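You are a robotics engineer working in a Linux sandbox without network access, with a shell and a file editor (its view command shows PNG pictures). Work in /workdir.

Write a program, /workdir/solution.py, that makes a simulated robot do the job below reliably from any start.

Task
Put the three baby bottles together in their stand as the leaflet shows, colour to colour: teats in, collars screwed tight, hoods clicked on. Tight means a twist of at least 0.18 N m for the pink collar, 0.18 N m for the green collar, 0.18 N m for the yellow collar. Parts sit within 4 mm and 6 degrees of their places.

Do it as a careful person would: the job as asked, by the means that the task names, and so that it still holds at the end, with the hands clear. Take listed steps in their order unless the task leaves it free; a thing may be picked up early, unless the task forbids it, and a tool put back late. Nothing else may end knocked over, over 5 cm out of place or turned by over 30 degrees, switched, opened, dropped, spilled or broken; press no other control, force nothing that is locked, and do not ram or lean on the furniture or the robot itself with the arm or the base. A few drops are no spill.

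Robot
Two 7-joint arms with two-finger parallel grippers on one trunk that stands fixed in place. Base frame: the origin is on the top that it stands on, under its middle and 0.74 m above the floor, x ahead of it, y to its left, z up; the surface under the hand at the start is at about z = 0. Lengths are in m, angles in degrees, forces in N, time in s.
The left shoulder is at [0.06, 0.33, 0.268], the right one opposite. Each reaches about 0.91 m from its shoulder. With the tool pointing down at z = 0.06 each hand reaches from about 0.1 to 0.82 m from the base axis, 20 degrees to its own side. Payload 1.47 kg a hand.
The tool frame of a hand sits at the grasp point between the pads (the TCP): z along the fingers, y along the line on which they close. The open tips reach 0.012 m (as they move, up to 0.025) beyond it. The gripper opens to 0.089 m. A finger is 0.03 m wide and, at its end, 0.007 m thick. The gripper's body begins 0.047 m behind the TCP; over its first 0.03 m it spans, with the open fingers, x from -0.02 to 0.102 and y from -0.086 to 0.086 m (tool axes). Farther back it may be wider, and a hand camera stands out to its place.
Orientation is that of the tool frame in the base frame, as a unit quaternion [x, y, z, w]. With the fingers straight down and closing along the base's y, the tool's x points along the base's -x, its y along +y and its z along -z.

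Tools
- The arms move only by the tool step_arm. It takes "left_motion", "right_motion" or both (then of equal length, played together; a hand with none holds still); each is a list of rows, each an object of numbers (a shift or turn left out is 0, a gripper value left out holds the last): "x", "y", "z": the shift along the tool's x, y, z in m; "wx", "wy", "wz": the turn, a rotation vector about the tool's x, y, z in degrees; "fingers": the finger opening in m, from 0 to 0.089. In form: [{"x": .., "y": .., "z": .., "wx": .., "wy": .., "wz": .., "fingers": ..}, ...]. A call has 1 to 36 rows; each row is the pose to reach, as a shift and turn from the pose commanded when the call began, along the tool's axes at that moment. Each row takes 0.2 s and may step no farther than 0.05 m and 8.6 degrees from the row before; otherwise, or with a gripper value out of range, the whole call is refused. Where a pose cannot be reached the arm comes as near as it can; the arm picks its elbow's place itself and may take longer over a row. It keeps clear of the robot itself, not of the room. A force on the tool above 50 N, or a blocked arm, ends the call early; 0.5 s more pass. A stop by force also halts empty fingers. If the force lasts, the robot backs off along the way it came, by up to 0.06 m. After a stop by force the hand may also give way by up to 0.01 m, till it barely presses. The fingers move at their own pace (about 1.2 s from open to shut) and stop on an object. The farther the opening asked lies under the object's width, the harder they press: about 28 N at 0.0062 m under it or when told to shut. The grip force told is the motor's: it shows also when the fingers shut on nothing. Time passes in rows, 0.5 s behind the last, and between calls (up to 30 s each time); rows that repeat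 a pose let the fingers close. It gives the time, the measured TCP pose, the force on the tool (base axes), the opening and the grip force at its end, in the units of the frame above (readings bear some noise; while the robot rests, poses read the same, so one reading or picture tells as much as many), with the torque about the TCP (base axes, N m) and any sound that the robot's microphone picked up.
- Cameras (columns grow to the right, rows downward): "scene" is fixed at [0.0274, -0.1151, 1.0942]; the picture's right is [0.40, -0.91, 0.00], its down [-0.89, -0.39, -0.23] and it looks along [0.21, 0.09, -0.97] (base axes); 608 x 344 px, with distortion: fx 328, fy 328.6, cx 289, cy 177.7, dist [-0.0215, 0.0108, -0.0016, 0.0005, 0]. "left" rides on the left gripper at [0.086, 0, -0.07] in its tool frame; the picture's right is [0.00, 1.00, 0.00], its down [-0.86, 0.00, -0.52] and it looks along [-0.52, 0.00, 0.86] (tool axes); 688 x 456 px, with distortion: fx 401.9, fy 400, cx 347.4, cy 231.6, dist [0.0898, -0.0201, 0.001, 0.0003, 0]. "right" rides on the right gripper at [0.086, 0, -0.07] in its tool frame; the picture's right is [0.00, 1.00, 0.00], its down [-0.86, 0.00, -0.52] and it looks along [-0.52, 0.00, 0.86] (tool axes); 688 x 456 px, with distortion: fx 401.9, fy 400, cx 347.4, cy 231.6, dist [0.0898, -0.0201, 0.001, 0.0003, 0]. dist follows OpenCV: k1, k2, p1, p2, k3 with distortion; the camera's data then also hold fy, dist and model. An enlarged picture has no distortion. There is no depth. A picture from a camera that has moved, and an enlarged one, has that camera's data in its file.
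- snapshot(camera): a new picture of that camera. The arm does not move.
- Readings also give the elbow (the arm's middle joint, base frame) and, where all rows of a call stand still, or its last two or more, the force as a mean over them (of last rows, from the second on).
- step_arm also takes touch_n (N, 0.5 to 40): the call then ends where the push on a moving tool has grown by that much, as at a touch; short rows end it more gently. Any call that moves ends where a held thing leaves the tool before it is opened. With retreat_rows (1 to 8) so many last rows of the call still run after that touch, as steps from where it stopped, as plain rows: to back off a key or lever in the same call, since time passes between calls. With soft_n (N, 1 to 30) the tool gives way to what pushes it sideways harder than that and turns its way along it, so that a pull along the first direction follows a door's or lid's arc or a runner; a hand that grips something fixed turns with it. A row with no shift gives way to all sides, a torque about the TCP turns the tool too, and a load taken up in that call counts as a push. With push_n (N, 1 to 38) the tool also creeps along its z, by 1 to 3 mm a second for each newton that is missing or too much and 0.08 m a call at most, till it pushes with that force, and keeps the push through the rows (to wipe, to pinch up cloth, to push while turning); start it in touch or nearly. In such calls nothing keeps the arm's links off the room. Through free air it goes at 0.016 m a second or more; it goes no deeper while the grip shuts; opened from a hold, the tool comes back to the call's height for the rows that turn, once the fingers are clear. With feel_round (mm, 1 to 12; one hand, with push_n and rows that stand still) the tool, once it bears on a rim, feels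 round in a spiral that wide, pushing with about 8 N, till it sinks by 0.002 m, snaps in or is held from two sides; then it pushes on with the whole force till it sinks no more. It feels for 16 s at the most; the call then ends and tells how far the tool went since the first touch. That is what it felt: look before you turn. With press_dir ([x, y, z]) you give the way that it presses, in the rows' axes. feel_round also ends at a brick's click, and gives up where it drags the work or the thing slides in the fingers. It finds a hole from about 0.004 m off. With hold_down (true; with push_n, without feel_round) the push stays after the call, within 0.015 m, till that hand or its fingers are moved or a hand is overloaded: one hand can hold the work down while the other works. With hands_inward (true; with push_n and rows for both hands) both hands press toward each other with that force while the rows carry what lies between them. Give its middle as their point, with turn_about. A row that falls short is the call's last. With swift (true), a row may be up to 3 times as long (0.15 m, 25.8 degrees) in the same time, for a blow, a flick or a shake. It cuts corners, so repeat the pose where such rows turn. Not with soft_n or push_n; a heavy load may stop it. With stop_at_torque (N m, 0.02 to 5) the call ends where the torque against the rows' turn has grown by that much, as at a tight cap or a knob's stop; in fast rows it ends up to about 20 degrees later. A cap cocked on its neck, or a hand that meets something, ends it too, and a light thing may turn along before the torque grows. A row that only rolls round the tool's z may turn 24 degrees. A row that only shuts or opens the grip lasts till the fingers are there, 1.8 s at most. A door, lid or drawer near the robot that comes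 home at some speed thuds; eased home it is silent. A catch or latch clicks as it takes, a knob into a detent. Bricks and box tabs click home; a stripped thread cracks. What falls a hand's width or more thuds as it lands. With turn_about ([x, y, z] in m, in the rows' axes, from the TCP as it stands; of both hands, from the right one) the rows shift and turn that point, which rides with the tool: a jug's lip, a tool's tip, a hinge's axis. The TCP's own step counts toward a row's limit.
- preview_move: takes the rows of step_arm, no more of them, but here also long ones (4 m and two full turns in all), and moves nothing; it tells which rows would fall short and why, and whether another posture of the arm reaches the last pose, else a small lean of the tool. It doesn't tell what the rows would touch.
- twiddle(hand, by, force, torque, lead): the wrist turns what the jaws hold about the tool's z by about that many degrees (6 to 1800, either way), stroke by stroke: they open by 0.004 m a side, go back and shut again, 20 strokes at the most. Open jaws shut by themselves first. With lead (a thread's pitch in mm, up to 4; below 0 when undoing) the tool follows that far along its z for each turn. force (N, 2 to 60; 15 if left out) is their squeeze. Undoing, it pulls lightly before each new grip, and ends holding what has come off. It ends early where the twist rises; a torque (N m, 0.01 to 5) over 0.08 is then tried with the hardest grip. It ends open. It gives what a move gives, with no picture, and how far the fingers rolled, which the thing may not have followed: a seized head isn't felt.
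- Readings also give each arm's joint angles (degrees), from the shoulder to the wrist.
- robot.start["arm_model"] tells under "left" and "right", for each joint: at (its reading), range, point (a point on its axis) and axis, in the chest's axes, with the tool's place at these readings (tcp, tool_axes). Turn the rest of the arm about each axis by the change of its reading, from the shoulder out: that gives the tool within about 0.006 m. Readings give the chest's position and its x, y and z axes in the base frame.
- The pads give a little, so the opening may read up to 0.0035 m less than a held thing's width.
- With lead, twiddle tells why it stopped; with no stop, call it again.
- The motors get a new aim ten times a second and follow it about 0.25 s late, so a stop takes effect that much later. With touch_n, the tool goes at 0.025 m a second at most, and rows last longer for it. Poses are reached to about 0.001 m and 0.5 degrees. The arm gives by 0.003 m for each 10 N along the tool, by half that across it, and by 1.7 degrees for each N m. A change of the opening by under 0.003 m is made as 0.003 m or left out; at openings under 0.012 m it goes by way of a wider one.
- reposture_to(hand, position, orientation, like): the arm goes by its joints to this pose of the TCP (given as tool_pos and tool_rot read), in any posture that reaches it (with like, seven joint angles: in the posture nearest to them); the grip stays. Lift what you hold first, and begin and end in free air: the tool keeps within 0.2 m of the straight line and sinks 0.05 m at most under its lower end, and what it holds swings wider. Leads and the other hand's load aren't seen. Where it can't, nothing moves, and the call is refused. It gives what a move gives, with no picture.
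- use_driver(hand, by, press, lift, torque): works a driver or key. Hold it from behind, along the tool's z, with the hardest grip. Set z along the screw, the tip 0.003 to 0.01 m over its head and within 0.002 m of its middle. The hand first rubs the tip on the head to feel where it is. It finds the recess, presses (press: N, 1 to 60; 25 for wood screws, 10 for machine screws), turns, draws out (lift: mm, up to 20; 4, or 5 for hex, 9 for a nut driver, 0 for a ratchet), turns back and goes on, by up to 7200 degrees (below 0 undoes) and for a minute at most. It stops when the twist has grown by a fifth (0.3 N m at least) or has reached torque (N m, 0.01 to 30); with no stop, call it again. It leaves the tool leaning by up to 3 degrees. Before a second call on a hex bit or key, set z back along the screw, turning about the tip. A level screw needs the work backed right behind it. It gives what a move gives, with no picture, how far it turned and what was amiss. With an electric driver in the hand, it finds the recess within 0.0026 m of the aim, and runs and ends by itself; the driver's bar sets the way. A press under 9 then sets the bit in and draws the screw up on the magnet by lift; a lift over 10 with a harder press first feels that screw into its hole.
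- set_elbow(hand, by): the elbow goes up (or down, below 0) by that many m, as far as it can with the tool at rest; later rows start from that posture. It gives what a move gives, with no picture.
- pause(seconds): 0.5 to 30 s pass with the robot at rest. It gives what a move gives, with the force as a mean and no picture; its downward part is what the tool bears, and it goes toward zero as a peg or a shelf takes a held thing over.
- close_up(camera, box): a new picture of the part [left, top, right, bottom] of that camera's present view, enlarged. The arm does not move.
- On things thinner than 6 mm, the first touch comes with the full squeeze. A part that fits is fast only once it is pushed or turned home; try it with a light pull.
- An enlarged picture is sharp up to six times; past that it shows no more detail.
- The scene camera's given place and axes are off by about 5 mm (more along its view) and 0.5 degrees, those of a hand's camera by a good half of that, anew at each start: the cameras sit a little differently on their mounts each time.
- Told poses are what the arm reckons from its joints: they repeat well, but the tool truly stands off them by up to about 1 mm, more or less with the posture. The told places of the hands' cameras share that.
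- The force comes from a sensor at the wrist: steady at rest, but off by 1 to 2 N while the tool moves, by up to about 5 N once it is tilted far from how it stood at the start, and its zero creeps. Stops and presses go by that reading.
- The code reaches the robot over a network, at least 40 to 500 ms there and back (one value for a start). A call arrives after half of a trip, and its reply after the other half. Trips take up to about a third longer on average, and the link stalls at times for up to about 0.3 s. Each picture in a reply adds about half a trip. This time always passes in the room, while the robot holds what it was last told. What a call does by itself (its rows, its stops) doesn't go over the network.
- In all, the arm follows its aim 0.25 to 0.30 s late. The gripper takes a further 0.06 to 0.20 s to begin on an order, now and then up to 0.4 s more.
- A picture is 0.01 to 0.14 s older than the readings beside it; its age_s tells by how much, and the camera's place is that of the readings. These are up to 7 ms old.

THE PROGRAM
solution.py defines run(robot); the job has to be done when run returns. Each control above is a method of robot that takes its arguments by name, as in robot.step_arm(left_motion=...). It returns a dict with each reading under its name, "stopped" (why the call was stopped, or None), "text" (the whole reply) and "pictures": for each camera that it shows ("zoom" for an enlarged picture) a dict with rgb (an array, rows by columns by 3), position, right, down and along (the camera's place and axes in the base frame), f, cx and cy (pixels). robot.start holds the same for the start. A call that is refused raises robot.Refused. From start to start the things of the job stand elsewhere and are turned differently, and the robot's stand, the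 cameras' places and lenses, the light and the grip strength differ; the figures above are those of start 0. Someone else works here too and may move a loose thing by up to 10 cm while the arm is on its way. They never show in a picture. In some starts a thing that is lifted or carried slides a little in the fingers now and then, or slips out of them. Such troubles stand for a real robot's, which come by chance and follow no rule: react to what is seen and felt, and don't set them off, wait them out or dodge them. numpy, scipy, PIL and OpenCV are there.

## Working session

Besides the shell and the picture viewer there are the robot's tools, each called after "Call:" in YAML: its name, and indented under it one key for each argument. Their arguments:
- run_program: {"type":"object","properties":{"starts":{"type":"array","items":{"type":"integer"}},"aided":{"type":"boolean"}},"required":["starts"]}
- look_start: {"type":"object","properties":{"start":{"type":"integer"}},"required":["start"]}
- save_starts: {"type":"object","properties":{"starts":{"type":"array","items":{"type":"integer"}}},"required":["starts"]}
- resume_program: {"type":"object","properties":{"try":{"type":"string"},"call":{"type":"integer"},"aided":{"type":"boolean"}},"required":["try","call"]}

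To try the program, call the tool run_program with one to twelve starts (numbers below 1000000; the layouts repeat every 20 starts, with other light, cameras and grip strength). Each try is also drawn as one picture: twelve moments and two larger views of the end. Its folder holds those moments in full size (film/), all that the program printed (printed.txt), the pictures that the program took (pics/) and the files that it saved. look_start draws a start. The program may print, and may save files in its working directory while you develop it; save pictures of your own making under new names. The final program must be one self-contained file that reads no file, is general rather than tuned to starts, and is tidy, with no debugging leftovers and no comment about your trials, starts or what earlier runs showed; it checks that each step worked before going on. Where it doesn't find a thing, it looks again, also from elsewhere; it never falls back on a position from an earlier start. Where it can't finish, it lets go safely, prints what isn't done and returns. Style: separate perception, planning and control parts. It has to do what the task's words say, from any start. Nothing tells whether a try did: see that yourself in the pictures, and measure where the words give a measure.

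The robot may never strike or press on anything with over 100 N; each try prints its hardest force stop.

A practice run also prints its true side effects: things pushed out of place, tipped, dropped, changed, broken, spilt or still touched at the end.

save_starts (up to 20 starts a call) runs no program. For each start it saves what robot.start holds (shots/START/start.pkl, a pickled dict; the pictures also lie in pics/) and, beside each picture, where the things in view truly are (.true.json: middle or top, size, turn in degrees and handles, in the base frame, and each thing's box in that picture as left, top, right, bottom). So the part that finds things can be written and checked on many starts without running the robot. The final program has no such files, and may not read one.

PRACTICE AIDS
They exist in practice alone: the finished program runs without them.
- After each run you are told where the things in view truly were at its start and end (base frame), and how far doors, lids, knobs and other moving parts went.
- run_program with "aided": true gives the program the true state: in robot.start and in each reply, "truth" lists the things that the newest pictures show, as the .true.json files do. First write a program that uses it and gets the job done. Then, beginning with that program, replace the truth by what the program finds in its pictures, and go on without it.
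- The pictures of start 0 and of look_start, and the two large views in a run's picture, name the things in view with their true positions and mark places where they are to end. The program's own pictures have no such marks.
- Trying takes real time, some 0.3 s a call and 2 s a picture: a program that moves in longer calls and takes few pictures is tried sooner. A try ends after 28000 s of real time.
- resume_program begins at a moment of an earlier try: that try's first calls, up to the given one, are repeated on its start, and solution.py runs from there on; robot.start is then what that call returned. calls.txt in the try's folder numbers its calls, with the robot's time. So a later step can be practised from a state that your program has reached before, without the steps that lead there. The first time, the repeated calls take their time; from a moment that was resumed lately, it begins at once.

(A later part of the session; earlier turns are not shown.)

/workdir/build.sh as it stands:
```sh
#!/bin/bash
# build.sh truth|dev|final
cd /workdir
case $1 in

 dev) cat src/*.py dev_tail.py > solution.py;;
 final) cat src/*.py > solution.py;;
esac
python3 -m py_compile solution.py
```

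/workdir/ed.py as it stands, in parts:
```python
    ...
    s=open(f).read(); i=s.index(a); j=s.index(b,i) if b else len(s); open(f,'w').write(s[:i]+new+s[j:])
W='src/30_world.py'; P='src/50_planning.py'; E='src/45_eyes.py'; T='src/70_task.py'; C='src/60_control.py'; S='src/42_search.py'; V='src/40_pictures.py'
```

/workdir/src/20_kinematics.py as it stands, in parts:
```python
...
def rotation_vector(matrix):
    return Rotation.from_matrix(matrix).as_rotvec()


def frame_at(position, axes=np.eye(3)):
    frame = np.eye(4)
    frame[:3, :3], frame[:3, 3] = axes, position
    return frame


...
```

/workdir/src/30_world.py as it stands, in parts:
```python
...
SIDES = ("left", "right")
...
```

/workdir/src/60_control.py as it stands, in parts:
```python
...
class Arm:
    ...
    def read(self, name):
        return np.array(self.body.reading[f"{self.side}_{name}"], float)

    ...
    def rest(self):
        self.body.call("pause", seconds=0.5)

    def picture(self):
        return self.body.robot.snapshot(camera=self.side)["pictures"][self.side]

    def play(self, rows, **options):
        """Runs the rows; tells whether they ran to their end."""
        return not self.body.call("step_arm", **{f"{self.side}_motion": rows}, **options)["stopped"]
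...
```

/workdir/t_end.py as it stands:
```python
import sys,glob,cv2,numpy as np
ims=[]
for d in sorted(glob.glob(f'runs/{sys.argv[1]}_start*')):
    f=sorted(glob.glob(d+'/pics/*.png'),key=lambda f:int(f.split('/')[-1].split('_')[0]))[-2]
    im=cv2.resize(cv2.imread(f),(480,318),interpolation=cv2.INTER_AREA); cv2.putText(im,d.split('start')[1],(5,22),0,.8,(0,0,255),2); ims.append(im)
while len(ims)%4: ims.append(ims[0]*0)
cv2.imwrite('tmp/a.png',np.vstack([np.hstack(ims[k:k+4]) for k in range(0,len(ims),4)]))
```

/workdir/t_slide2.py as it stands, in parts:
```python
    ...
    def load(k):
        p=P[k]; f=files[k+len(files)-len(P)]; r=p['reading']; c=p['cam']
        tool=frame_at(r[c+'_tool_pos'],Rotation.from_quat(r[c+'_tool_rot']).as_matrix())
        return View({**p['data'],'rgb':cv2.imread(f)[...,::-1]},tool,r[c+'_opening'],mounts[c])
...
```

Call:
resume_program:
  try: "049_start999985"
  call: 167

```text
start 999985: the program ran to its end; ended at 298 s after 0 calls; force stops 0; side effects: feed teat yellow is still touched; picture: runs/053_start999985/film.png
truly, at the start (base frame, m): bottle stand middle [0.444, 0.024, 0.02], turned -8.0 degrees; pink baby bottle middle [0.338, 0.42, 0.056], turned 4.0 degrees; teat middle [0.153, 0.208, 0.019], turned 95.0 degrees; green baby bottle middle [0.326, 0.313, 0.056], turned -167.0 degrees; teat middle [0.253, 0.035, 0.019], turned 126.0 degrees; yellow baby bottle middle [0.635, 0.333, 0.056], turned 104.0 degrees; teat middle [0.23, 0.28, 0.019], turned 133.0 degrees; pink collar middle [0.35, -0.211, 0.009], turned 113.0 degrees; pink hood middle [0.267, -0.102, 0.023], turned -49.0 degrees; green collar middle [0.457, -0.31, 0.009], turned -112.0 degrees; green hood middle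 [0.354, 0.149, 0.023], turned 49.0 degrees; yellow collar middle [0.214, -0.252, 0.009], turned -108.0 degrees; yellow hood middle [0.139, 0.039, 0.023], turned -18.0 degrees; leaflet middle [0.744, 0.054, 0.133], turned -90.0 degrees
truly, at the end (base frame, m): bottle stand middle [0.444, 0.024, 0.02], turned -8.0 degrees; pink baby bottle middle [0.356, 0.036, 0.064], turned -56.0 degrees; teat middle [0.153, 0.208, 0.019], turned 95.0 degrees; green baby bottle middle [0.444, 0.023, 0.064], turned 153.0 degrees; teat middle [0.355, 0.036, 0.135], turned 127.0 degrees; yellow baby bottle middle [0.533, 0.011, 0.064], turned 74.0 degrees; teat middle [0.444, 0.019, 0.222], turned -176.0 degrees; pink collar middle [0.35, -0.211, 0.009], turned 113.0 degrees; pink hood middle [0.267, -0.102, 0.023], turned -49.0 degrees; green collar middle [0.457, -0.31, 0.009], turned -112.0 degrees; green hood middle [0.354, 0.149, 0.023], turned 49.0 degrees; yellow collar middle [0.214, -0.252, 0.009], turned -108.0 degrees; yellow hood middle [0.139, 0.039, 0.023], turned -18.0 degrees; leaflet middle [0.744, 0.054, 0.133], turned -90.0 degrees
{'right_tool_pos': [0.4409, 0.0169, 0.2387], 'right_tool_rot': [0.933, 0.343, -0.098, 0.038], 'right_contact_force': [0.2, 0.7, -0.1], 'right_ft_torque': [-0.09, 0.03, 0.02], 'right_opening': 0.0202, 'right_finger_force': 9.6, 'right_elbow': [0.1762, -0.2453, 0.5289]}
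```

Call:
resume_program:
  try: "049_start999985"
  call: 173

```text
start 999985: the program ran to its end; ended at 305 s after 0 calls; force stops 0; side effects: feed teat yellow is still touched; picture: runs/054_start999985/film.png
truly, at the start (base frame, m): bottle stand middle [0.444, 0.024, 0.02], turned -8.0 degrees; pink baby bottle middle [0.338, 0.42, 0.056], turned 4.0 degrees; teat middle [0.153, 0.208, 0.019], turned 95.0 degrees; green baby bottle middle [0.326, 0.313, 0.056], turned -167.0 degrees; teat middle [0.253, 0.035, 0.019], turned 126.0 degrees; yellow baby bottle middle [0.635, 0.333, 0.056], turned 104.0 degrees; teat middle [0.23, 0.28, 0.019], turned 133.0 degrees; pink collar middle [0.35, -0.211, 0.009], turned 113.0 degrees; pink hood middle [0.267, -0.102, 0.023], turned -49.0 degrees; green collar middle [0.457, -0.31, 0.009], turned -112.0 degrees; green hood middle [0.354, 0.149, 0.023], turned 49.0 degrees; yellow collar middle [0.214, -0.252, 0.009], turned -108.0 degrees; yellow hood middle [0.139, 0.039, 0.023], turned -18.0 degrees; leaflet middle [0.744, 0.054, 0.133], turned -90.0 degrees
truly, at the end (base frame, m): bottle stand middle [0.444, 0.024, 0.02], turned -8.0 degrees; pink baby bottle middle [0.356, 0.036, 0.064], turned -56.0 degrees; teat middle [0.153, 0.208, 0.019], turned 95.0 degrees; green baby bottle middle [0.444, 0.023, 0.064], turned 154.0 degrees; teat middle [0.355, 0.036, 0.135], turned 127.0 degrees; yellow baby bottle middle [0.533, 0.011, 0.064], turned 74.0 degrees; teat middle [0.443, 0.023, 0.135], turned -175.0 degrees; pink collar middle [0.35, -0.211, 0.009], turned 113.0 degrees; pink hood middle [0.267, -0.102, 0.023], turned -49.0 degrees; green collar middle [0.457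, -0.31, 0.009], turned -112.0 degrees; green hood middle [0.354, 0.149, 0.023], turned 49.0 degrees; yellow collar middle [0.214, -0.252, 0.009], turned -108.0 degrees; yellow hood middle [0.139, 0.039, 0.023], turned -18.0 degrees; leaflet middle [0.744, 0.054, 0.133], turned -90.0 degrees
{'right_tool_pos': [0.4412, 0.0205, 0.1546], 'right_tool_rot': [0.935, 0.339, -0.095, 0.034], 'right_contact_force': [0.6, 0.7, 1.7], 'right_mean force': [0.62, 0.8, 1.65], 'right_ft_torque': [-0.07, -0.02, 0.01], 'right_opening': 0.0194, 'right_finger_force': 8.0, 'right_elbow': [0.19, -0.2369, 0.519]}
```

```bash
cd /workdir && cp tmp/solution_048.py solution.py
```

```text
(no output)
```

```bash
cd /workdir && cat > t_stale.py <<'EOF'
import pickle,sys,glob,collections
for f in sorted(glob.glob('src/*.py')): exec(open(f).read())
D=collections.defaultdict(list)
for run in sum((glob.glob(f'runs/{a}_*') for a in sys.argv[1:]),[]):
    P=pickle.load(open(f'{run}/pics.pkl','rb'))
    for side in SIDES:
        rel=[]
        for p in P:
            if p['cam']!=side: continue
            r=p['reading']; tool=frame_at(r[side+'_tool_pos'],Rotation.from_quat(r[side+'_tool_rot']).as_matrix()); d=p['data']
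            cam=frame_at(d['position'],np.array([d[k] for k in ('right','down','along')]).T)
            rel.append((p['who'],np.linalg.inv(tool)@cam))
        med=np.median([m for _,m in rel],0)
        for who,m in rel: D['/'.join(who.split('/')[-4:-2])].append((1000*np.linalg.norm((m@np.linalg.inv(med))[:3,3]),np.degrees(np.linalg.norm(rotation_vector(m[:3,:3]@med[:3,:3].T)))))
for k,v in D.items(): v=np.array(v); print('%-28s n %3d  mm median %.1f 90%% %.1f max %.1f   deg median %.2f max %.2f'%(k,len(v),np.median(v[:,0]),np.percentile(v[:,0],90),v[:,0].max(),np.median(v[:,1]),v[:,1].max()))
EOF
python3 t_stale.py 044 047 051
```

```text
survey/look_from             n 104  mm median 0.5 90% 0.9 max 1.4   deg median 0.12 max 0.65
explore/look_from            n  48  mm median 0.5 90% 0.8 max 1.4   deg median 0.13 max 0.29
come_down_to/aim             n 307  mm median 0.3 90% 0.6 max 1.3   deg median 0.08 max 0.27
fit/pick                     n  98  mm median 0.3 90% 0.5 max 0.9   deg median 0.08 max 0.19
fit                          n 196  mm median 0.4 90% 0.7 max 1.5   deg median 0.09 max 0.41
fasten/screw                 n  24  mm median 0.4 90% 0.8 max 1.7   deg median 0.13 max 0.26
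stand_up/pick                n   2  mm median 0.4 90% 0.6 max 0.6   deg median 0.13 max 0.16
inspect/look_from            n  24  mm median 0.5 90% 0.8 max 1.0   deg median 0.14 max 0.37
```

```bash
cd /workdir && python3 - <<'EOF'
p='src/60_control.py'; s=open(p).read()
a='''    def picture(self):
        return self.body.robot.snapshot(camera=self.side)["pictures"][self.side]
'''
b='''    def picture(self):
        """A picture taken at rest, so that it goes with the pose that is read."""
        self.rest()
        return self.body.robot.snapshot(camera=self.side)["pictures"][self.side]
'''
assert s.count(a)==1
open(p,'w').write(s.replace(a,b))
EOF
./build.sh final && awk 'length>120' solution.py | wc -l; diff tmp/solution_048.py solution.py; cp solution.py tmp/solution_055.py
```

```text
0
600a601
> UNTURNED = np.array([0.01, 0.01, 1e-6, 1e-6, 1e-6, 1e-6])
785a787
>         self.missed = []       # parts that did not show where they were expected
854a857,862
>     def credit(self, score, part):
>         """Ranks a sighting lower on a stack, whose top resembles the next part, and where such a part was missed."""
>         doubts = (part.lowest > 0.1) + sum(
>             other.kind == part.kind and overlap(other, part) and other.axis @ part.axis > 0.8 for other in self.missed)
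>         return min(score, CONVINCING + (score - CONVINCING) / 3.0 ** doubts)
> 
859c867,868
<         seen = [hit for kind in dict.fromkeys(wanted) for hit in self.candidates(views, kind, dropped)]
---
>         seen = [(self.credit(score, part), part)
>                 for kind in dict.fromkeys(wanted) for score, part in self.candidates(views, kind, dropped)]
886,887c895,897
<         """Looks for a loose part, first where it was, then around; tells whether it was found."""
<         found, score = follow(view, part, nearby(0.010))
---
>         """Looks for a loose part, first where it was, then around; tells whether it was found, or else forgets it."""
>         end_on = abs(unit(view.told[:3, 3] - part.middle) @ part.axis) > 0.9
>         found, score = follow(view, part, nearby(0.010), UNTURNED if end_on else ON_TABLE)
894a905,907
>         else:
>             self.world.loose.remove(part)
>             self.missed.append(part)
1489a1503,1504
>         """A picture taken at rest, so that it goes with the pose that is read."""
>         self.rest()
1789d1803
<             self.world.loose.remove(part)
```

Call:
run_program:
  starts: [3012,3013,3014,3015,3016,3017,3018,3019,3000,3003,3005,3010]

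```text
start 3012: the program ran to its end; ended at 1150 s after 689 calls; force stops 0; side effects: none; picture: runs/055_start3012/film.png
truly, at the start (base frame, m): bottle stand middle [0.409, 0.18, 0.02], turned 8.0 degrees; pink baby bottle middle [0.565, 0.296, 0.056], turned 100.0 degrees; teat middle [0.335, 0.307, 0.019], turned 100.0 degrees; green baby bottle middle [0.221, 0.404, 0.056], turned -41.0 degrees; teat middle [0.418, 0.297, 0.019], turned -42.0 degrees; yellow baby bottle middle [0.322, 0.555, 0.056], turned 173.0 degrees; teat middle [0.336, 0.384, 0.019], turned 100.0 degrees; pink hood middle [0.296, 0.035, 0.023], turned 109.0 degrees; green collar middle [0.16, -0.032, 0.009], turned 63.0 degrees; green hood middle [0.495, -0.159, 0.023], turned -143.0 degrees; yellow collar middle [0.273, -0.163, 0.009], turned -109.0 degrees; yellow hood middle [0.424, 0.039, 0.023], turned 151.0 degrees; leaflet middle [0.67, -0.017, 0.133], turned -92.0 degrees
truly, at the end (base frame, m): bottle stand middle [0.41, 0.179, 0.02], turned 8.0 degrees; pink baby bottle middle [0.321, 0.166, 0.064], turned 70.0 degrees; teat middle [0.321, 0.165, 0.135], turned 71.0 degrees; green baby bottle middle [0.409, 0.179, 0.064], turned -69.0 degrees; teat middle [0.409, 0.178, 0.135], turned -82.0 degrees; yellow baby bottle middle [0.498, 0.192, 0.064], turned 113.0 degrees; teat middle [0.499, 0.191, 0.135], turned 68.0 degrees; pink collar middle [0.321, 0.166, 0.117], turned 122.0 degrees; pink hood middle [0.321, 0.166, 0.141], turned 129.0 degrees; green collar middle [0.409, 0.179, 0.117], turned -102.0 degrees; green hood middle [0.409, 0.179, 0.141], turned -112.0 degrees; yellow collar middle [0.498, 0.192, 0.117], turned 83.0 degrees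; yellow hood middle [0.498, 0.192, 0.141], turned 170.0 degrees; leaflet middle [0.67, -0.017, 0.133], turned -92.0 degrees
Trouble: the pink collar is not where it was.
The pink collar is tight: 0.34 N m after 568 degrees.
The green collar is tight: 0.33 N m after 574 degrees.
The yellow collar is tight: 0.34 N m after 578 degrees.
All three bottles are put together.

start 3013: the program ran to its end; ended at 1145 s after 658 calls; force stops 0; side effects: none; picture: runs/055_start3013/film.png
truly, at the start (base frame, m): bottle stand middle [0.474, -0.312, 0.02], turned 85.0 degrees; pink baby bottle middle [0.329, 0.044, 0.056], turned -107.0 degrees; teat middle [0.297, 0.514, 0.019], turned 159.0 degrees; green baby bottle middle [0.358, 0.239, 0.056], turned -113.0 degrees; teat middle [0.454, -0.086, 0.019], turned 123.0 degrees; yellow baby bottle middle [0.22, 0.123, 0.056], turned -142.0 degrees; teat middle [0.43, 0.041, 0.019], turned 35.0 degrees; pink hood middle [0.386, -0.034, 0.023], turned -178.0 degrees; green collar middle [0.18, -0.5, 0.009], turned -130.0 degrees; green hood middle [0.51, 0.037, 0.023], turned -68.0 degrees; yellow hood middle [0.205, -0.282, 0.023], turned -49.0 degrees; leaflet middle [0.692, 0.007, 0.133], turned -87.0 degrees
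truly, at the end (base frame, m): bottle stand middle [0.474, -0.314, 0.02], turned 85.0 degrees; pink baby bottle middle [0.466, -0.404, 0.064], turned -167.0 degrees; teat middle [0.482, -0.224, 0.135], turned 116.0 degrees; green baby bottle middle [0.474, -0.314, 0.064], turned -136.0 degrees; teat middle [0.466, -0.404, 0.135], turned 76.0 degrees; yellow baby bottle middle [0.483, -0.224, 0.064], turned -175.0 degrees; teat middle [0.474, -0.314, 0.135], turned 3.0 degrees; pink collar middle [0.466, -0.404, 0.117], turned 6.0 degrees; pink hood middle [0.466, -0.404, 0.141], turned 131.0 degrees; green collar middle [0.474, -0.314, 0.117], turned 62.0 degrees; green hood middle [0.474, -0.314, 0.141], turned -70.0 degrees; yellow collar middle [0.483, -0.224, 0.117], turned 128.0 degrees; yellow hood middle [0.483, -0.224, 0.141], turned -28.0 degrees
Trouble: the teat is not where it was.
The pink collar is tight: 0.42 N m after 595 degrees.
The green collar is tight: 0.34 N m after 590 degrees.
The yellow collar is tight: 0.39 N m after 595 degrees.
All three bottles are put together.

start 3014: the program ran to its end; ended at 1144 s after 643 calls; force stops 0; side effects: none; picture: runs/055_start3014/film.png
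truly, at the start (base frame, m): bottle stand middle [0.428, -0.033, 0.02], turned -98.0 degrees; pink baby bottle middle [0.199, 0.02, 0.056], turned 150.0 degrees; teat middle [0.393, 0.268, 0.019], turned 170.0 degrees; green baby bottle middle [0.393, 0.451, 0.056], turned -136.0 degrees; teat middle [0.228, 0.151, 0.019], turned 89.0 degrees; yellow baby bottle middle [0.289, -0.017, 0.056], turned 112.0 degrees; teat middle [0.234, 0.295, 0.019], turned -3.0 degrees; pink collar middle [0.448, -0.513, 0.009], turned 61.0 degrees; pink hood middle [0.344, -0.507, 0.023], turned -70.0 degrees; green collar middle [0.273, -0.307, 0.009], turned 129.0 degrees; green hood middle [0.573, 0.0, 0.023], turned -126.0 degrees; yellow collar middle [0.221, -0.148, 0.009], turned 1.0 degrees; yellow hood middle [0.387, -0.374, 0.023], turned -14.0 degrees; leaflet middle [0.728, 0.023, 0.133], turned -89.0 degrees; bud vase middle [0.76, 0.49, 0.075], turned -90.0 degrees
truly, at the end (base frame, m): bottle stand middle [0.429, -0.032, 0.02], turned -98.0 degrees; pink baby bottle middle [0.44, 0.057, 0.064], turned 180.0 degrees; teat middle [0.44, 0.057, 0.135], turned 159.0 degrees; green baby bottle middle [0.429, -0.032, 0.064], turned 154.0 degrees; teat middle [0.429, -0.032, 0.135], turned 57.0 degrees; yellow baby bottle middle [0.418, -0.121, 0.064], turned 103.0 degrees; teat middle [0.418, -0.121, 0.135], turned 49.0 degrees; pink collar middle [0.44, 0.057, 0.117], turned -74.0 degrees; pink hood middle [0.44, 0.057, 0.141], turned 9.0 degrees; green collar middle [0.429, -0.032, 0.117], turned -22.0 degrees; green hood middle [0.429, -0.032, 0.141], turned -116.0 degrees; yellow collar middle [0.418, -0.121, 0.117], turned 161.0 degrees; yellow hood middle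 [0.418, -0.121, 0.141], turned 37.0 degrees; leaflet middle [0.728, 0.023, 0.133], turned -89.0 degrees
The pink collar is tight: 0.49 N m after 577 degrees.
The green collar is tight: 0.48 N m after 572 degrees.
The yellow collar is tight: 0.34 N m after 588 degrees.
All three bottles are put together.

start 3015: the program ran to its end; ended at 1051 s after 614 calls; force stops 0; side effects: none; picture: runs/055_start3015/film.png
truly, at the start (base frame, m): bottle stand middle [0.37, 0.1, 0.02], turned -90.0 degrees; pink baby bottle middle [0.234, 0.434, 0.056], turned 123.0 degrees; teat middle [0.46, 0.222, 0.019], turned -24.0 degrees; green baby bottle middle [0.254, 0.158, 0.056], turned 57.0 degrees; teat middle [0.187, 0.054, 0.019], turned -98.0 degrees; yellow baby bottle middle [0.474, 0.138, 0.056], turned -150.0 degrees; teat middle [0.491, 0.368, 0.019], turned 23.0 degrees; pink collar middle [0.214, -0.301, 0.009], turned -100.0 degrees; pink hood middle [0.488, 0.01, 0.023], turned -14.0 degrees; green collar middle [0.262, 0.017, 0.009], turned 10.0 degrees; green hood middle [0.249, -0.11, 0.023], turned 163.0 degrees; yellow collar middle [0.151, 0.189, 0.009], turned 82.0 degrees; yellow hood middle [0.381, -0.121, 0.023], turned -157.0 degrees; leaflet middle [0.656, 0.076, 0.133], turned -84.0 degrees
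truly, at the end (base frame, m): bottle stand middle [0.371, 0.099, 0.02], turned -90.0 degrees; pink baby bottle middle [0.37, 0.19, 0.064], turned 23.0 degrees; teat middle [0.371, 0.19, 0.135], turned -63.0 degrees; green baby bottle middle [0.371, 0.099, 0.064], turned 46.0 degrees; teat middle [0.371, 0.099, 0.135], turned -69.0 degrees; yellow baby bottle middle [0.37, 0.009, 0.064], turned 178.0 degrees; teat middle [0.371, 0.009, 0.135], turned -20.0 degrees; pink collar middle [0.37, 0.19, 0.117], turned 22.0 degrees; pink hood middle [0.37, 0.19, 0.141], turned -4.0 degrees; green collar middle [0.371, 0.099, 0.117], turned 179.0 degrees; green hood middle [0.371, 0.099, 0.141], turned 164.0 degrees; yellow collar middle [0.37, 0.009, 0.117], turned -36.0 degrees; yellow hood middle [0.37, 0.009, 0.141], turned -137.0 degrees; leaflet middle [0.656, 0.076, 0.133], turned -84.0 degrees
The pink collar is tight: 0.42 N m after 607 degrees.
The green collar is tight: 0.34 N m after 572 degrees.
The yellow collar is tight: 0.49 N m after 578 degrees.
All three bottles are put together.

start 3016: the program ran to its end; ended at 1135 s after 695 calls; force stops 0; side effects: none; picture: runs/055_start3016/film.png
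truly, at the start (base frame, m): bottle stand middle [0.368, -0.018, 0.02], turned 83.0 degrees; pink baby bottle middle [0.141, -0.017, 0.056], turned -104.0 degrees; green baby bottle middle [0.275, 0.185, 0.056], turned -89.0 degrees; teat middle [0.211, 0.39, 0.019], turned -73.0 degrees; yellow baby bottle middle [0.372, 0.183, 0.056], turned 21.0 degrees; teat middle [0.342, 0.324, 0.019], turned -72.0 degrees; pink collar middle [0.238, -0.025, 0.009], turned -27.0 degrees; green collar middle [0.246, -0.368, 0.009], turned -85.0 degrees; green hood middle [0.276, -0.271, 0.023], turned 82.0 degrees; yellow collar middle [0.212, -0.198, 0.009], turned -9.0 degrees; yellow hood middle [0.248, -0.107, 0.023], turned -89.0 degrees; leaflet middle [0.588, -0.003, 0.133], turned -85.0 degrees
truly, at the end (base frame, m): bottle stand middle [0.369, -0.018, 0.02], turned 83.0 degrees; pink baby bottle middle [0.359, -0.107, 0.064], turned -95.0 degrees; teat middle [0.359, -0.107, 0.135], turned 125.0 degrees; green baby bottle middle [0.368, -0.018, 0.064], turned -100.0 degrees; teat middle [0.379, 0.071, 0.135], turned -135.0 degrees; yellow baby bottle middle [0.379, 0.071, 0.064], turned -9.0 degrees; teat middle [0.368, -0.019, 0.135], turned -124.0 degrees; pink collar middle [0.359, -0.107, 0.117], turned 93.0 degrees; pink hood middle [0.359, -0.107, 0.141], turned 4.0 degrees; green collar middle [0.368, -0.018, 0.117], turned 127.0 degrees; green hood middle [0.368, -0.018, 0.141], turned 104.0 degrees; yellow collar middle [0.379, 0.071, 0.117], turned 151.0 degrees; yellow hood middle [0.379, 0.071, 0.141], turned -98.0 degrees; leaflet middle [0.588, -0.003, 0.133], turned -85.0 degrees
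The pink collar is tight: 0.39 N m after 581 degrees.
The green collar is tight: 0.45 N m after 569 degrees.
The yellow collar is tight: 0.60 N m after 599 degrees.
All three bottles are put together.

start 3017: the program ran to its end; ended at 1108 s after 657 calls; force stops 0; side effects: none; picture: runs/055_start3017/film.png
truly, at the start (base frame, m): bottle stand middle [0.362, -0.271, 0.02], turned -167.0 degrees; teat middle [0.486, 0.007, 0.019], turned 99.0 degrees; green baby bottle middle [0.372, 0.001, 0.056], turned 64.0 degrees; teat middle [0.431, -0.142, 0.019], turned -64.0 degrees; yellow baby bottle middle [0.464, 0.196, 0.056], turned -152.0 degrees; teat middle [0.408, 0.303, 0.019], turned 168.0 degrees; pink collar middle [0.253, -0.535, 0.009], turned -68.0 degrees; pink hood middle [0.239, -0.05, 0.023], turned -111.0 degrees; green collar middle [0.304, -0.425, 0.009], turned 114.0 degrees; green hood middle [0.596, -0.42, 0.023], turned -73.0 degrees; yellow collar middle [0.142, -0.457, 0.009], turned -147.0 degrees; yellow hood middle [0.534, -0.115, 0.023], turned 157.0 degrees; leaflet middle [0.718, -0.16, 0.133], turned -91.0 degrees
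truly, at the end (base frame, m): bottle stand middle [0.363, -0.271, 0.02], turned -167.0 degrees; pink baby bottle middle [0.451, -0.25, 0.064], turned -55.0 degrees; teat middle [0.363, -0.27, 0.135], turned 68.0 degrees; green baby bottle middle [0.363, -0.27, 0.064], turned 22.0 degrees; teat middle [0.45, -0.25, 0.135], turned -115.0 degrees; yellow baby bottle middle [0.276, -0.291, 0.064], turned -164.0 degrees; teat middle [0.275, -0.291, 0.135], turned 95.0 degrees; pink collar middle [0.451, -0.25, 0.117], turned 132.0 degrees; pink hood middle [0.451, -0.25, 0.141], turned -163.0 degrees; green collar middle [0.363, -0.27, 0.117], turned -135.0 degrees; green hood middle [0.363, -0.27, 0.141], turned -123.0 degrees; yellow collar middle [0.276, -0.291, 0.117], turned 32.0 degrees; yellow hood middle [0.276, -0.291, 0.141], turned 147.0 degrees
The pink collar is tight: 0.48 N m after 587 degrees.
The green collar is tight: 0.46 N m after 638 degrees.
The yellow collar is tight: 0.43 N m after 581 degrees.
All three bottles are put together.

start 3018: the program ran to its end; ended at 1077 s after 636 calls; force stops 0; side effects: none; picture: runs/055_start3018/film.png
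truly, at the start (base frame, m): bottle stand middle [0.474, -0.029, 0.02], turned -178.0 degrees; pink baby bottle middle [0.25, 0.301, 0.056], turned -96.0 degrees; teat middle [0.411, 0.221, 0.019], turned -100.0 degrees; green baby bottle middle [0.143, 0.243, 0.056], turned -108.0 degrees; teat middle [0.374, 0.316, 0.019], turned 176.0 degrees; yellow baby bottle middle [0.238, 0.107, 0.056], turned -148.0 degrees; teat middle [0.315, 0.145, 0.019], turned -60.0 degrees; pink collar middle [0.244, 0.002, 0.009], turned -42.0 degrees; pink hood middle [0.316, -0.441, 0.023], turned -178.0 degrees; green collar middle [0.368, -0.238, 0.009], turned 93.0 degrees; green hood middle [0.558, -0.485, 0.023], turned -138.0 degrees; yellow collar middle [0.525, -0.258, 0.009], turned -137.0 degrees; yellow hood middle [0.465, -0.133, 0.023], turned 25.0 degrees; leaflet middle [0.73, -0.015, 0.133], turned -91.0 degrees
truly, at the end (base frame, m): bottle stand middle [0.475, -0.029, 0.02], turned -178.0 degrees; pink baby bottle middle [0.565, -0.026, 0.064], turned -87.0 degrees; teat middle [0.565, -0.026, 0.135], turned -119.0 degrees; green baby bottle middle [0.474, -0.03, 0.064], turned -99.0 degrees; teat middle [0.385, -0.032, 0.135], turned 124.0 degrees; yellow baby bottle middle [0.385, -0.032, 0.064], turned -138.0 degrees; teat middle [0.475, -0.03, 0.135], turned -60.0 degrees; pink collar middle [0.565, -0.026, 0.117], turned 78.0 degrees; pink hood middle [0.565, -0.026, 0.141], turned -128.0 degrees; green collar middle [0.474, -0.03, 0.117], turned -92.0 degrees; green hood middle [0.474, -0.03, 0.141], turned -76.0 degrees; yellow collar middle [0.385, -0.032, 0.117], turned 31.0 degrees; yellow hood middle [0.385, -0.032, 0.141], turned 48.0 degrees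; leaflet middle [0.73, -0.015, 0.133], turned -91.0 degrees
The pink collar is tight: 0.38 N m after 573 degrees.
The green collar is tight: 0.49 N m after 578 degrees.
The yellow collar is tight: 0.45 N m after 583 degrees.
All three bottles are put together.

start 3019: the program ran to its end; ended at 1067 s after 718 calls; force stops 0; side effects: none; picture: runs/055_start3019/film.png
truly, at the start (base frame, m): bottle stand middle [0.219, -0.01, 0.02], turned -160.0 degrees; pink baby bottle middle [0.519, -0.013, 0.056], turned -176.0 degrees; teat middle [0.402, 0.296, 0.019], turned -29.0 degrees; green baby bottle middle [0.472, 0.181, 0.056], turned 58.0 degrees; teat middle [0.396, -0.177, 0.019], turned -99.0 degrees; yellow baby bottle middle [0.367, 0.171, 0.056], turned -170.0 degrees; teat middle [0.082, 0.203, 0.019], turned 119.0 degrees; pink collar middle [0.253, -0.278, 0.009], turned -158.0 degrees; pink hood middle [0.357, -0.392, 0.023], turned -141.0 degrees; green collar middle [0.5, -0.109, 0.009], turned 116.0 degrees; green hood middle [0.105, -0.184, 0.023], turned 165.0 degrees; yellow collar middle [0.275, -0.403, 0.009], turned 88.0 degrees; yellow hood middle [0.483, -0.256, 0.023], turned -32.0 degrees; leaflet middle [0.699, 0.06, 0.133], turned -91.0 degrees
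truly, at the end (base frame, m): bottle stand middle [0.219, -0.009, 0.02], turned -160.0 degrees; pink baby bottle middle [0.305, 0.022, 0.064], turned -156.0 degrees; teat middle [0.135, -0.04, 0.135], turned -13.0 degrees; green baby bottle middle [0.22, -0.009, 0.064], turned 68.0 degrees; teat middle [0.305, 0.022, 0.135], turned -70.0 degrees; yellow baby bottle middle [0.135, -0.04, 0.064], turned 145.0 degrees; teat middle [0.22, -0.009, 0.135], turned 129.0 degrees; pink collar middle [0.305, 0.022, 0.117], turned 44.0 degrees; pink hood middle [0.305, 0.022, 0.141], turned -81.0 degrees; green collar middle [0.22, -0.009, 0.117], turned -88.0 degrees; green hood middle [0.22, -0.009, 0.141], turned 165.0 degrees; yellow collar middle [0.135, -0.04, 0.117], turned -69.0 degrees; yellow hood middle [0.135, -0.04, 0.141], turned 28.0 degrees
The pink collar is tight: 0.40 N m after 580 degrees.
The green collar is tight: 0.35 N m after 597 degrees.
The yellow collar is tight: 0.57 N m after 575 degrees.
All three bottles are put together.

start 3000: the program ran to its end; ended at 1435 s after 836 calls; force stops 0; side effects: none; picture: runs/055_start3000/film.png
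truly, at the start (base frame, m): bottle stand middle [0.382, -0.042, 0.02], turned -91.0 degrees; pink baby bottle middle [0.235, 0.206, 0.056], turned -88.0 degrees; teat middle [0.531, 0.361, 0.019], turned 77.0 degrees; green baby bottle middle [0.379, 0.311, 0.056], turned -175.0 degrees; teat middle [0.442, 0.194, 0.019], turned -152.0 degrees; yellow baby bottle middle [0.556, 0.029, 0.056], turned 120.0 degrees; teat middle [0.332, 0.149, 0.019], turned 33.0 degrees; pink collar middle [0.285, -0.427, 0.009], turned -132.0 degrees; pink hood middle [0.53, -0.126, 0.023], turned 146.0 degrees; green collar middle [0.201, -0.281, 0.009], turned -172.0 degrees; green hood middle [0.216, -0.186, 0.023], turned -163.0 degrees; yellow collar middle [0.248, 0.047, 0.009], turned 124.0 degrees; yellow hood middle [0.318, -0.275, 0.023], turned 10.0 degrees; leaflet middle [0.711, -0.004, 0.133], turned -89.0 degrees
truly, at the end (base frame, m): bottle stand middle [0.381, -0.041, 0.02], turned -91.0 degrees; pink baby bottle middle [0.382, 0.05, 0.064], turned -140.0 degrees; teat middle [0.379, -0.13, 0.135], turned 17.0 degrees; green baby bottle middle [0.38, -0.04, 0.064], turned 133.0 degrees; teat middle [0.38, -0.039, 0.135], turned -179.0 degrees; yellow baby bottle middle [0.379, -0.13, 0.064], turned 130.0 degrees; teat middle [0.381, 0.05, 0.135], turned 13.0 degrees; pink collar middle [0.382, 0.05, 0.117], turned 80.0 degrees; pink hood middle [0.382, 0.05, 0.141], turned 50.0 degrees; green collar middle [0.38, -0.04, 0.117], turned -33.0 degrees; green hood middle [0.38, -0.04, 0.141], turned -142.0 degrees; yellow collar middle [0.379, -0.13, 0.117], turned -111.0 degrees; yellow hood middle [0.379, -0.13, 0.141], turned 59.0 degrees; leaflet middle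 [0.711, -0.004, 0.133], turned -89.0 degrees
The pink collar is tight: 0.41 N m after 579 degrees.
The green collar is tight: 0.35 N m after 588 degrees.
The yellow collar is tight: 0.41 N m after 577 degrees.
Trouble: the pink hood slipped out of the fingers.
All three bottles are put together.

start 3003: the program ran to its end; ended at 1057 s after 695 calls; force stops 0; side effects: none; picture: runs/055_start3003/film.png
truly, at the start (base frame, m): bottle stand middle [0.365, 0.131, 0.02], turned -90.0 degrees; pink baby bottle middle [0.467, 0.199, 0.056], turned -160.0 degrees; teat middle [0.058, 0.227, 0.019], turned 106.0 degrees; green baby bottle middle [0.399, 0.458, 0.056], turned -149.0 degrees; teat middle [0.199, 0.11, 0.019], turned 8.0 degrees; yellow baby bottle middle [0.228, 0.353, 0.056], turned 108.0 degrees; teat middle [0.289, 0.464, 0.019], turned 92.0 degrees; pink collar middle [0.265, 0.245, 0.009], turned -148.0 degrees; pink hood middle [0.114, -0.1, 0.023], turned -153.0 degrees; green collar middle [0.373, -0.165, 0.009], turned -130.0 degrees; green hood middle [0.228, -0.038, 0.023], turned 109.0 degrees; yellow collar middle [0.467, 0.103, 0.009], turned 20.0 degrees; yellow hood middle [0.332, -0.072, 0.023], turned -76.0 degrees; leaflet middle [0.646, 0.077, 0.133], turned -99.0 degrees
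truly, at the end (base frame, m): bottle stand middle [0.366, 0.131, 0.02], turned -90.0 degrees; pink baby bottle middle [0.365, 0.222, 0.064], turned -158.0 degrees; teat middle [0.367, 0.131, 0.135], turned 156.0 degrees; green baby bottle middle [0.367, 0.131, 0.064], turned 141.0 degrees; teat middle [0.366, 0.222, 0.135], turned -2.0 degrees; yellow baby bottle middle [0.367, 0.041, 0.064], turned 37.0 degrees; teat middle [0.368, 0.041, 0.135], turned 22.0 degrees; pink collar middle [0.365, 0.222, 0.117], turned -25.0 degrees; pink hood middle [0.365, 0.222, 0.141], turned 176.0 degrees; green collar middle [0.367, 0.131, 0.117], turned 43.0 degrees; green hood middle [0.367, 0.131, 0.141], turned 139.0 degrees; yellow collar middle [0.367, 0.041, 0.117], turned 131.0 degrees; yellow hood middle [0.367, 0.041, 0.141], turned -66.0 degrees; leaflet middle [0.646, 0.077, 0.133], turned -99.0 degrees
The pink collar is tight: 0.39 N m after 638 degrees.
The green collar is tight: 0.56 N m after 579 degrees.
The yellow collar is tight: 0.44 N m after 579 degrees.
All three bottles are put together.

start 3005: the program ran to its end; ended at 1650 s after 1053 calls; force stops 0; side effects: none; picture: runs/055_start3005/film.png
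truly, at the start (base frame, m): bottle stand middle [0.444, 0.024, 0.02], turned -8.0 degrees; pink baby bottle middle [0.338, 0.42, 0.056], turned 4.0 degrees; teat middle [0.153, 0.208, 0.019], turned 95.0 degrees; green baby bottle middle [0.326, 0.313, 0.056], turned -167.0 degrees; teat middle [0.253, 0.035, 0.019], turned 126.0 degrees; yellow baby bottle middle [0.635, 0.333, 0.056], turned 104.0 degrees; teat middle [0.23, 0.28, 0.019], turned 133.0 degrees; pink collar middle [0.35, -0.211, 0.009], turned 113.0 degrees; pink hood middle [0.267, -0.102, 0.023], turned -49.0 degrees; green collar middle [0.457, -0.31, 0.009], turned -112.0 degrees; green hood middle [0.354, 0.149, 0.023], turned 49.0 degrees; yellow collar middle [0.214, -0.252, 0.009], turned -108.0 degrees; yellow hood middle [0.139, 0.039, 0.023], turned -18.0 degrees; leaflet middle [0.744, 0.054, 0.133], turned -90.0 degrees
truly, at the end (base frame, m): bottle stand middle [0.445, 0.024, 0.02], turned -8.0 degrees; pink baby bottle middle [0.355, 0.036, 0.064], turned -65.0 degrees; teat middle [0.533, 0.012, 0.135], turned 117.0 degrees; green baby bottle middle [0.445, 0.024, 0.064], turned 138.0 degrees; teat middle [0.355, 0.036, 0.135], turned 127.0 degrees; yellow baby bottle middle [0.533, 0.012, 0.064], turned 74.0 degrees; teat middle [0.445, 0.025, 0.135], turned -96.0 degrees; pink collar middle [0.355, 0.036, 0.117], turned 7.0 degrees; pink hood middle [0.355, 0.036, 0.141], turned -48.0 degrees; green collar middle [0.445, 0.024, 0.117], turned 77.0 degrees; green hood middle [0.445, 0.024, 0.141], turned 49.0 degrees; yellow collar middle [0.533, 0.012, 0.117], turned -11.0 degrees; yellow hood middle [0.533, 0.012, 0.141], turned 151.0 degrees; leaflet middle [0.744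, 0.054, 0.133], turned -90.0 degrees
Trouble: the green bottle slipped out of the fingers.
Trouble: the green bottle slipped out of the fingers.
Trouble: the teat does not go into its place.
Trouble: the pink collar slipped out of the fingers.
The pink collar is tight: 0.37 N m after 575 degrees.
The green collar is tight: 0.39 N m after 573 degrees.
The yellow collar is tight: 0.43 N m after 574 degrees.
All three bottles are put together.

start 3010: the program ran to its end; ended at 984 s after 638 calls; force stops 0; side effects: none; picture: runs/055_start3010/film.png
truly, at the start (base frame, m): bottle stand middle [0.459, 0.079, 0.02], turned -174.0 degrees; pink baby bottle middle [0.297, 0.193, 0.056], turned -97.0 degrees; teat middle [0.321, 0.387, 0.019], turned -64.0 degrees; green baby bottle middle [0.177, 0.259, 0.056], turned -37.0 degrees; teat middle [0.515, 0.444, 0.019], turned -162.0 degrees; yellow baby bottle middle [0.249, 0.114, 0.056], turned -162.0 degrees; teat middle [0.353, 0.293, 0.019], turned -85.0 degrees; pink collar middle [0.278, -0.143, 0.009], turned -72.0 degrees; pink hood middle [0.182, -0.009, 0.023], turned -174.0 degrees; green collar middle [0.555, -0.064, 0.009], turned 108.0 degrees; green hood middle [0.408, -0.085, 0.023], turned 142.0 degrees; yellow collar middle [0.447, -0.23, 0.009], turned 22.0 degrees; yellow hood middle [0.324, -0.229, 0.023], turned -44.0 degrees; leaflet middle [0.753, 0.154, 0.133], turned -90.0 degrees
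truly, at the end (base frame, m): bottle stand middle [0.459, 0.078, 0.02], turned -174.0 degrees; pink baby bottle middle [0.549, 0.086, 0.064], turned -138.0 degrees; teat middle [0.46, 0.077, 0.135], turned -110.0 degrees; green baby bottle middle [0.46, 0.077, 0.064], turned -138.0 degrees; teat middle [0.369, 0.069, 0.135], turned 147.0 degrees; yellow baby bottle middle [0.369, 0.069, 0.064], turned -154.0 degrees; teat middle [0.549, 0.086, 0.135], turned -109.0 degrees; pink collar middle [0.549, 0.086, 0.117], turned 74.0 degrees; pink hood middle [0.549, 0.086, 0.141], turned -134.0 degrees; green collar middle [0.46, 0.077, 0.117], turned -93.0 degrees; green hood middle [0.46, 0.077, 0.141], turned 162.0 degrees; yellow collar middle [0.369, 0.069, 0.117], turned -169.0 degrees; yellow hood middle [0.369, 0.069, 0.141], turned -14.0 degrees; leaflet middle [0.753, 0.154, 0.133], turned -90.0 degrees
The pink collar is tight: 0.43 N m after 576 degrees.
The green collar is tight: 0.34 N m after 572 degrees.
The yellow collar is tight: 0.36 N m after 590 degrees.
All three bottles are put together.
```

```bash
cd /workdir && cmp solution.py tmp/solution_055.py && echo same && python3 t_end.py 055 && ls -la tmp/a.png && wc -l solution.py
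```

```text
same
-rw-r--r-- 1 agent agent 2454157 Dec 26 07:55 tmp/a.png
2058 solution.py
```

View /workdir/tmp/a.png

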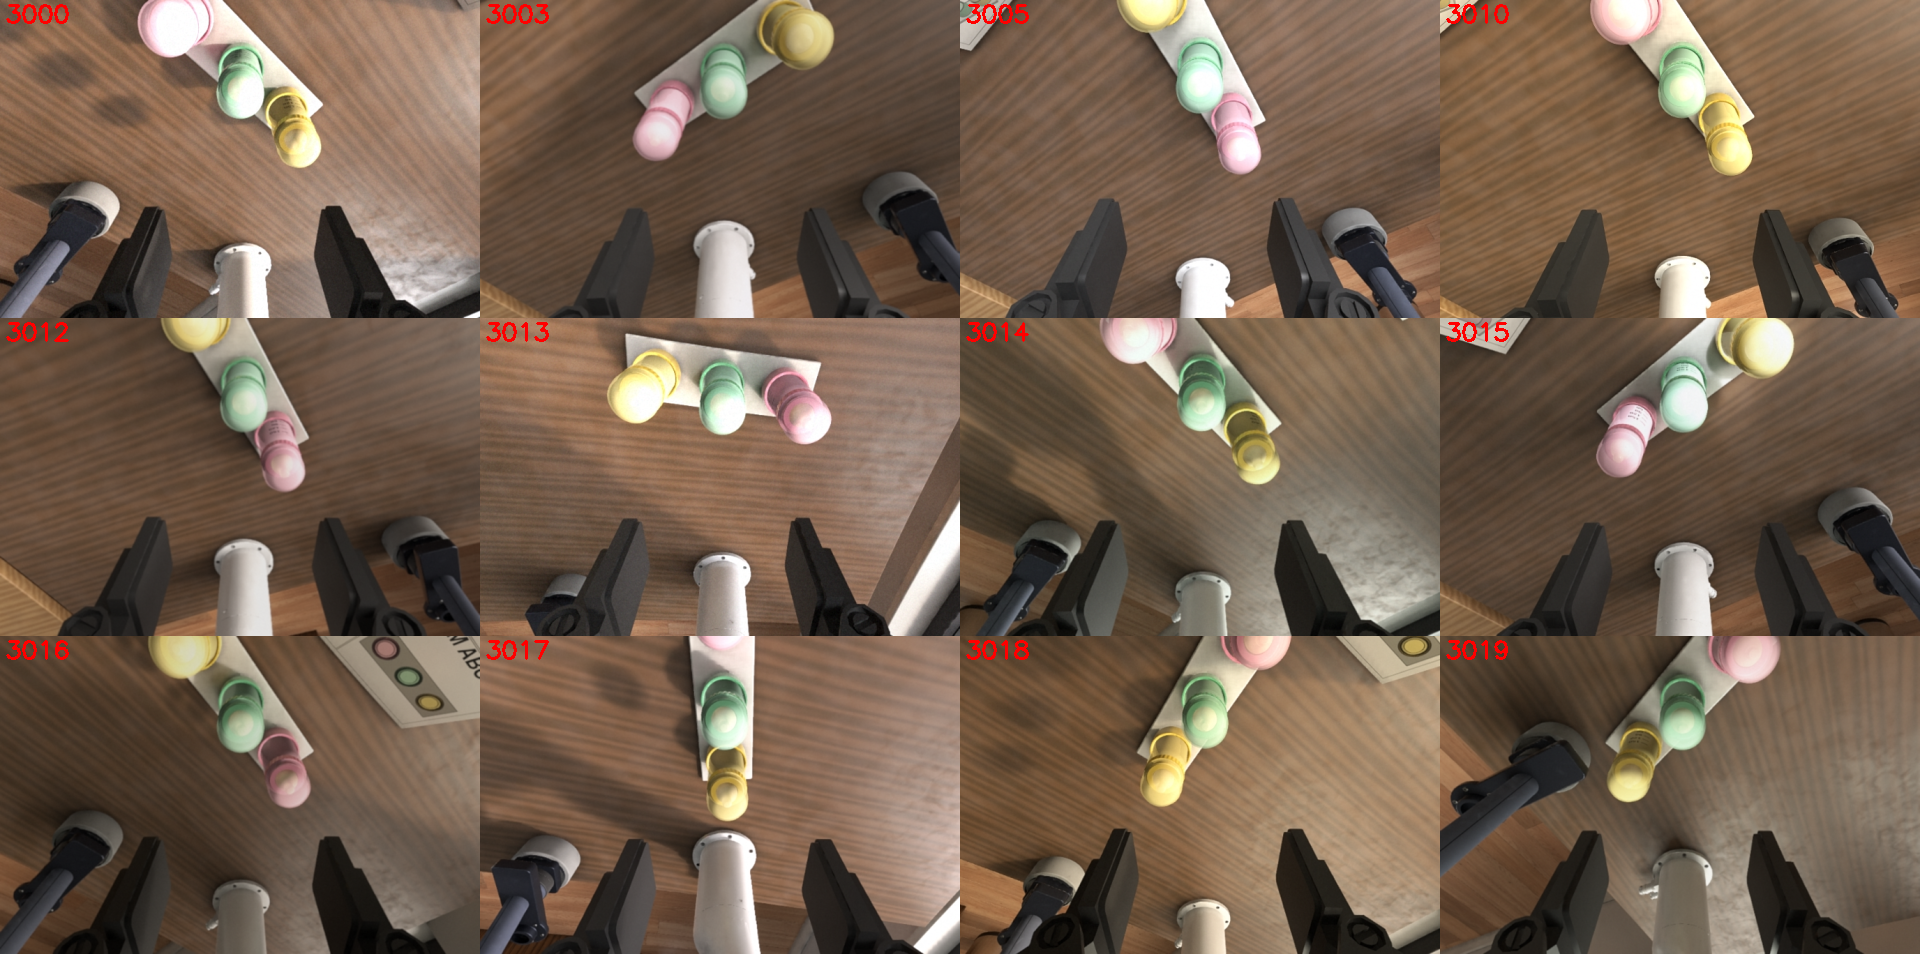

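```bash
cd /workdir && ls runs | tail -15 && cat runs/055_start3005/printed.txt | head -80
```

```text
052_start999985
053_start999985
054_start999985
055_start3000
055_start3003
055_start3005
055_start3010
055_start3012
055_start3013
055_start3014
055_start3015
055_start3016
055_start3017
055_start3018
055_start3019
Trouble: the green bottle slipped out of the fingers.
Trouble: the green bottle slipped out of the fingers.
Trouble: the teat does not go into its place.
Trouble: the pink collar slipped out of the fingers.
The pink collar is tight: 0.37 N m after 575 degrees.
The green collar is tight: 0.39 N m after 573 degrees.
The yellow collar is tight: 0.43 N m after 574 degrees.
All three bottles are put together.
```

```bash
cd /workdir && cat t_list.py | head -30; python3 t_list.py 055_start3005 0 400 | cut -c1-200 | grep -n -i -E "touch|stop|slip|left the|thud|click" | head -70
```

```text
import sys,glob,json,numpy as np
run=sys.argv[1]
files=sorted(glob.glob(f'runs/{run}/pics/*.json'),key=lambda f:int(f.split('/')[-1].split('_')[0]))[3:]
calls=[l.split() for l in open(f'runs/{run}/calls.txt') if 'snapshot' in l]
for f,c in list(zip(files,calls))[int(sys.argv[2]):int(sys.argv[3])]:
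    d=json.load(open(f)); r,dn,al=(np.array(d[k]) for k in('right','down','along'))
    x=-0.857*dn-0.515*al; z=-0.515*dn+0.857*al; tcp=np.array(d['position'])-0.086*x+0.07*z
    print(f.split('/')[-1][:-5],'call',c[0],c[1],tcp.round(3),'yaw %.0f'%(np.degrees(np.arctan2(r[1],r[0]))-90),'z',z.round(2))
```

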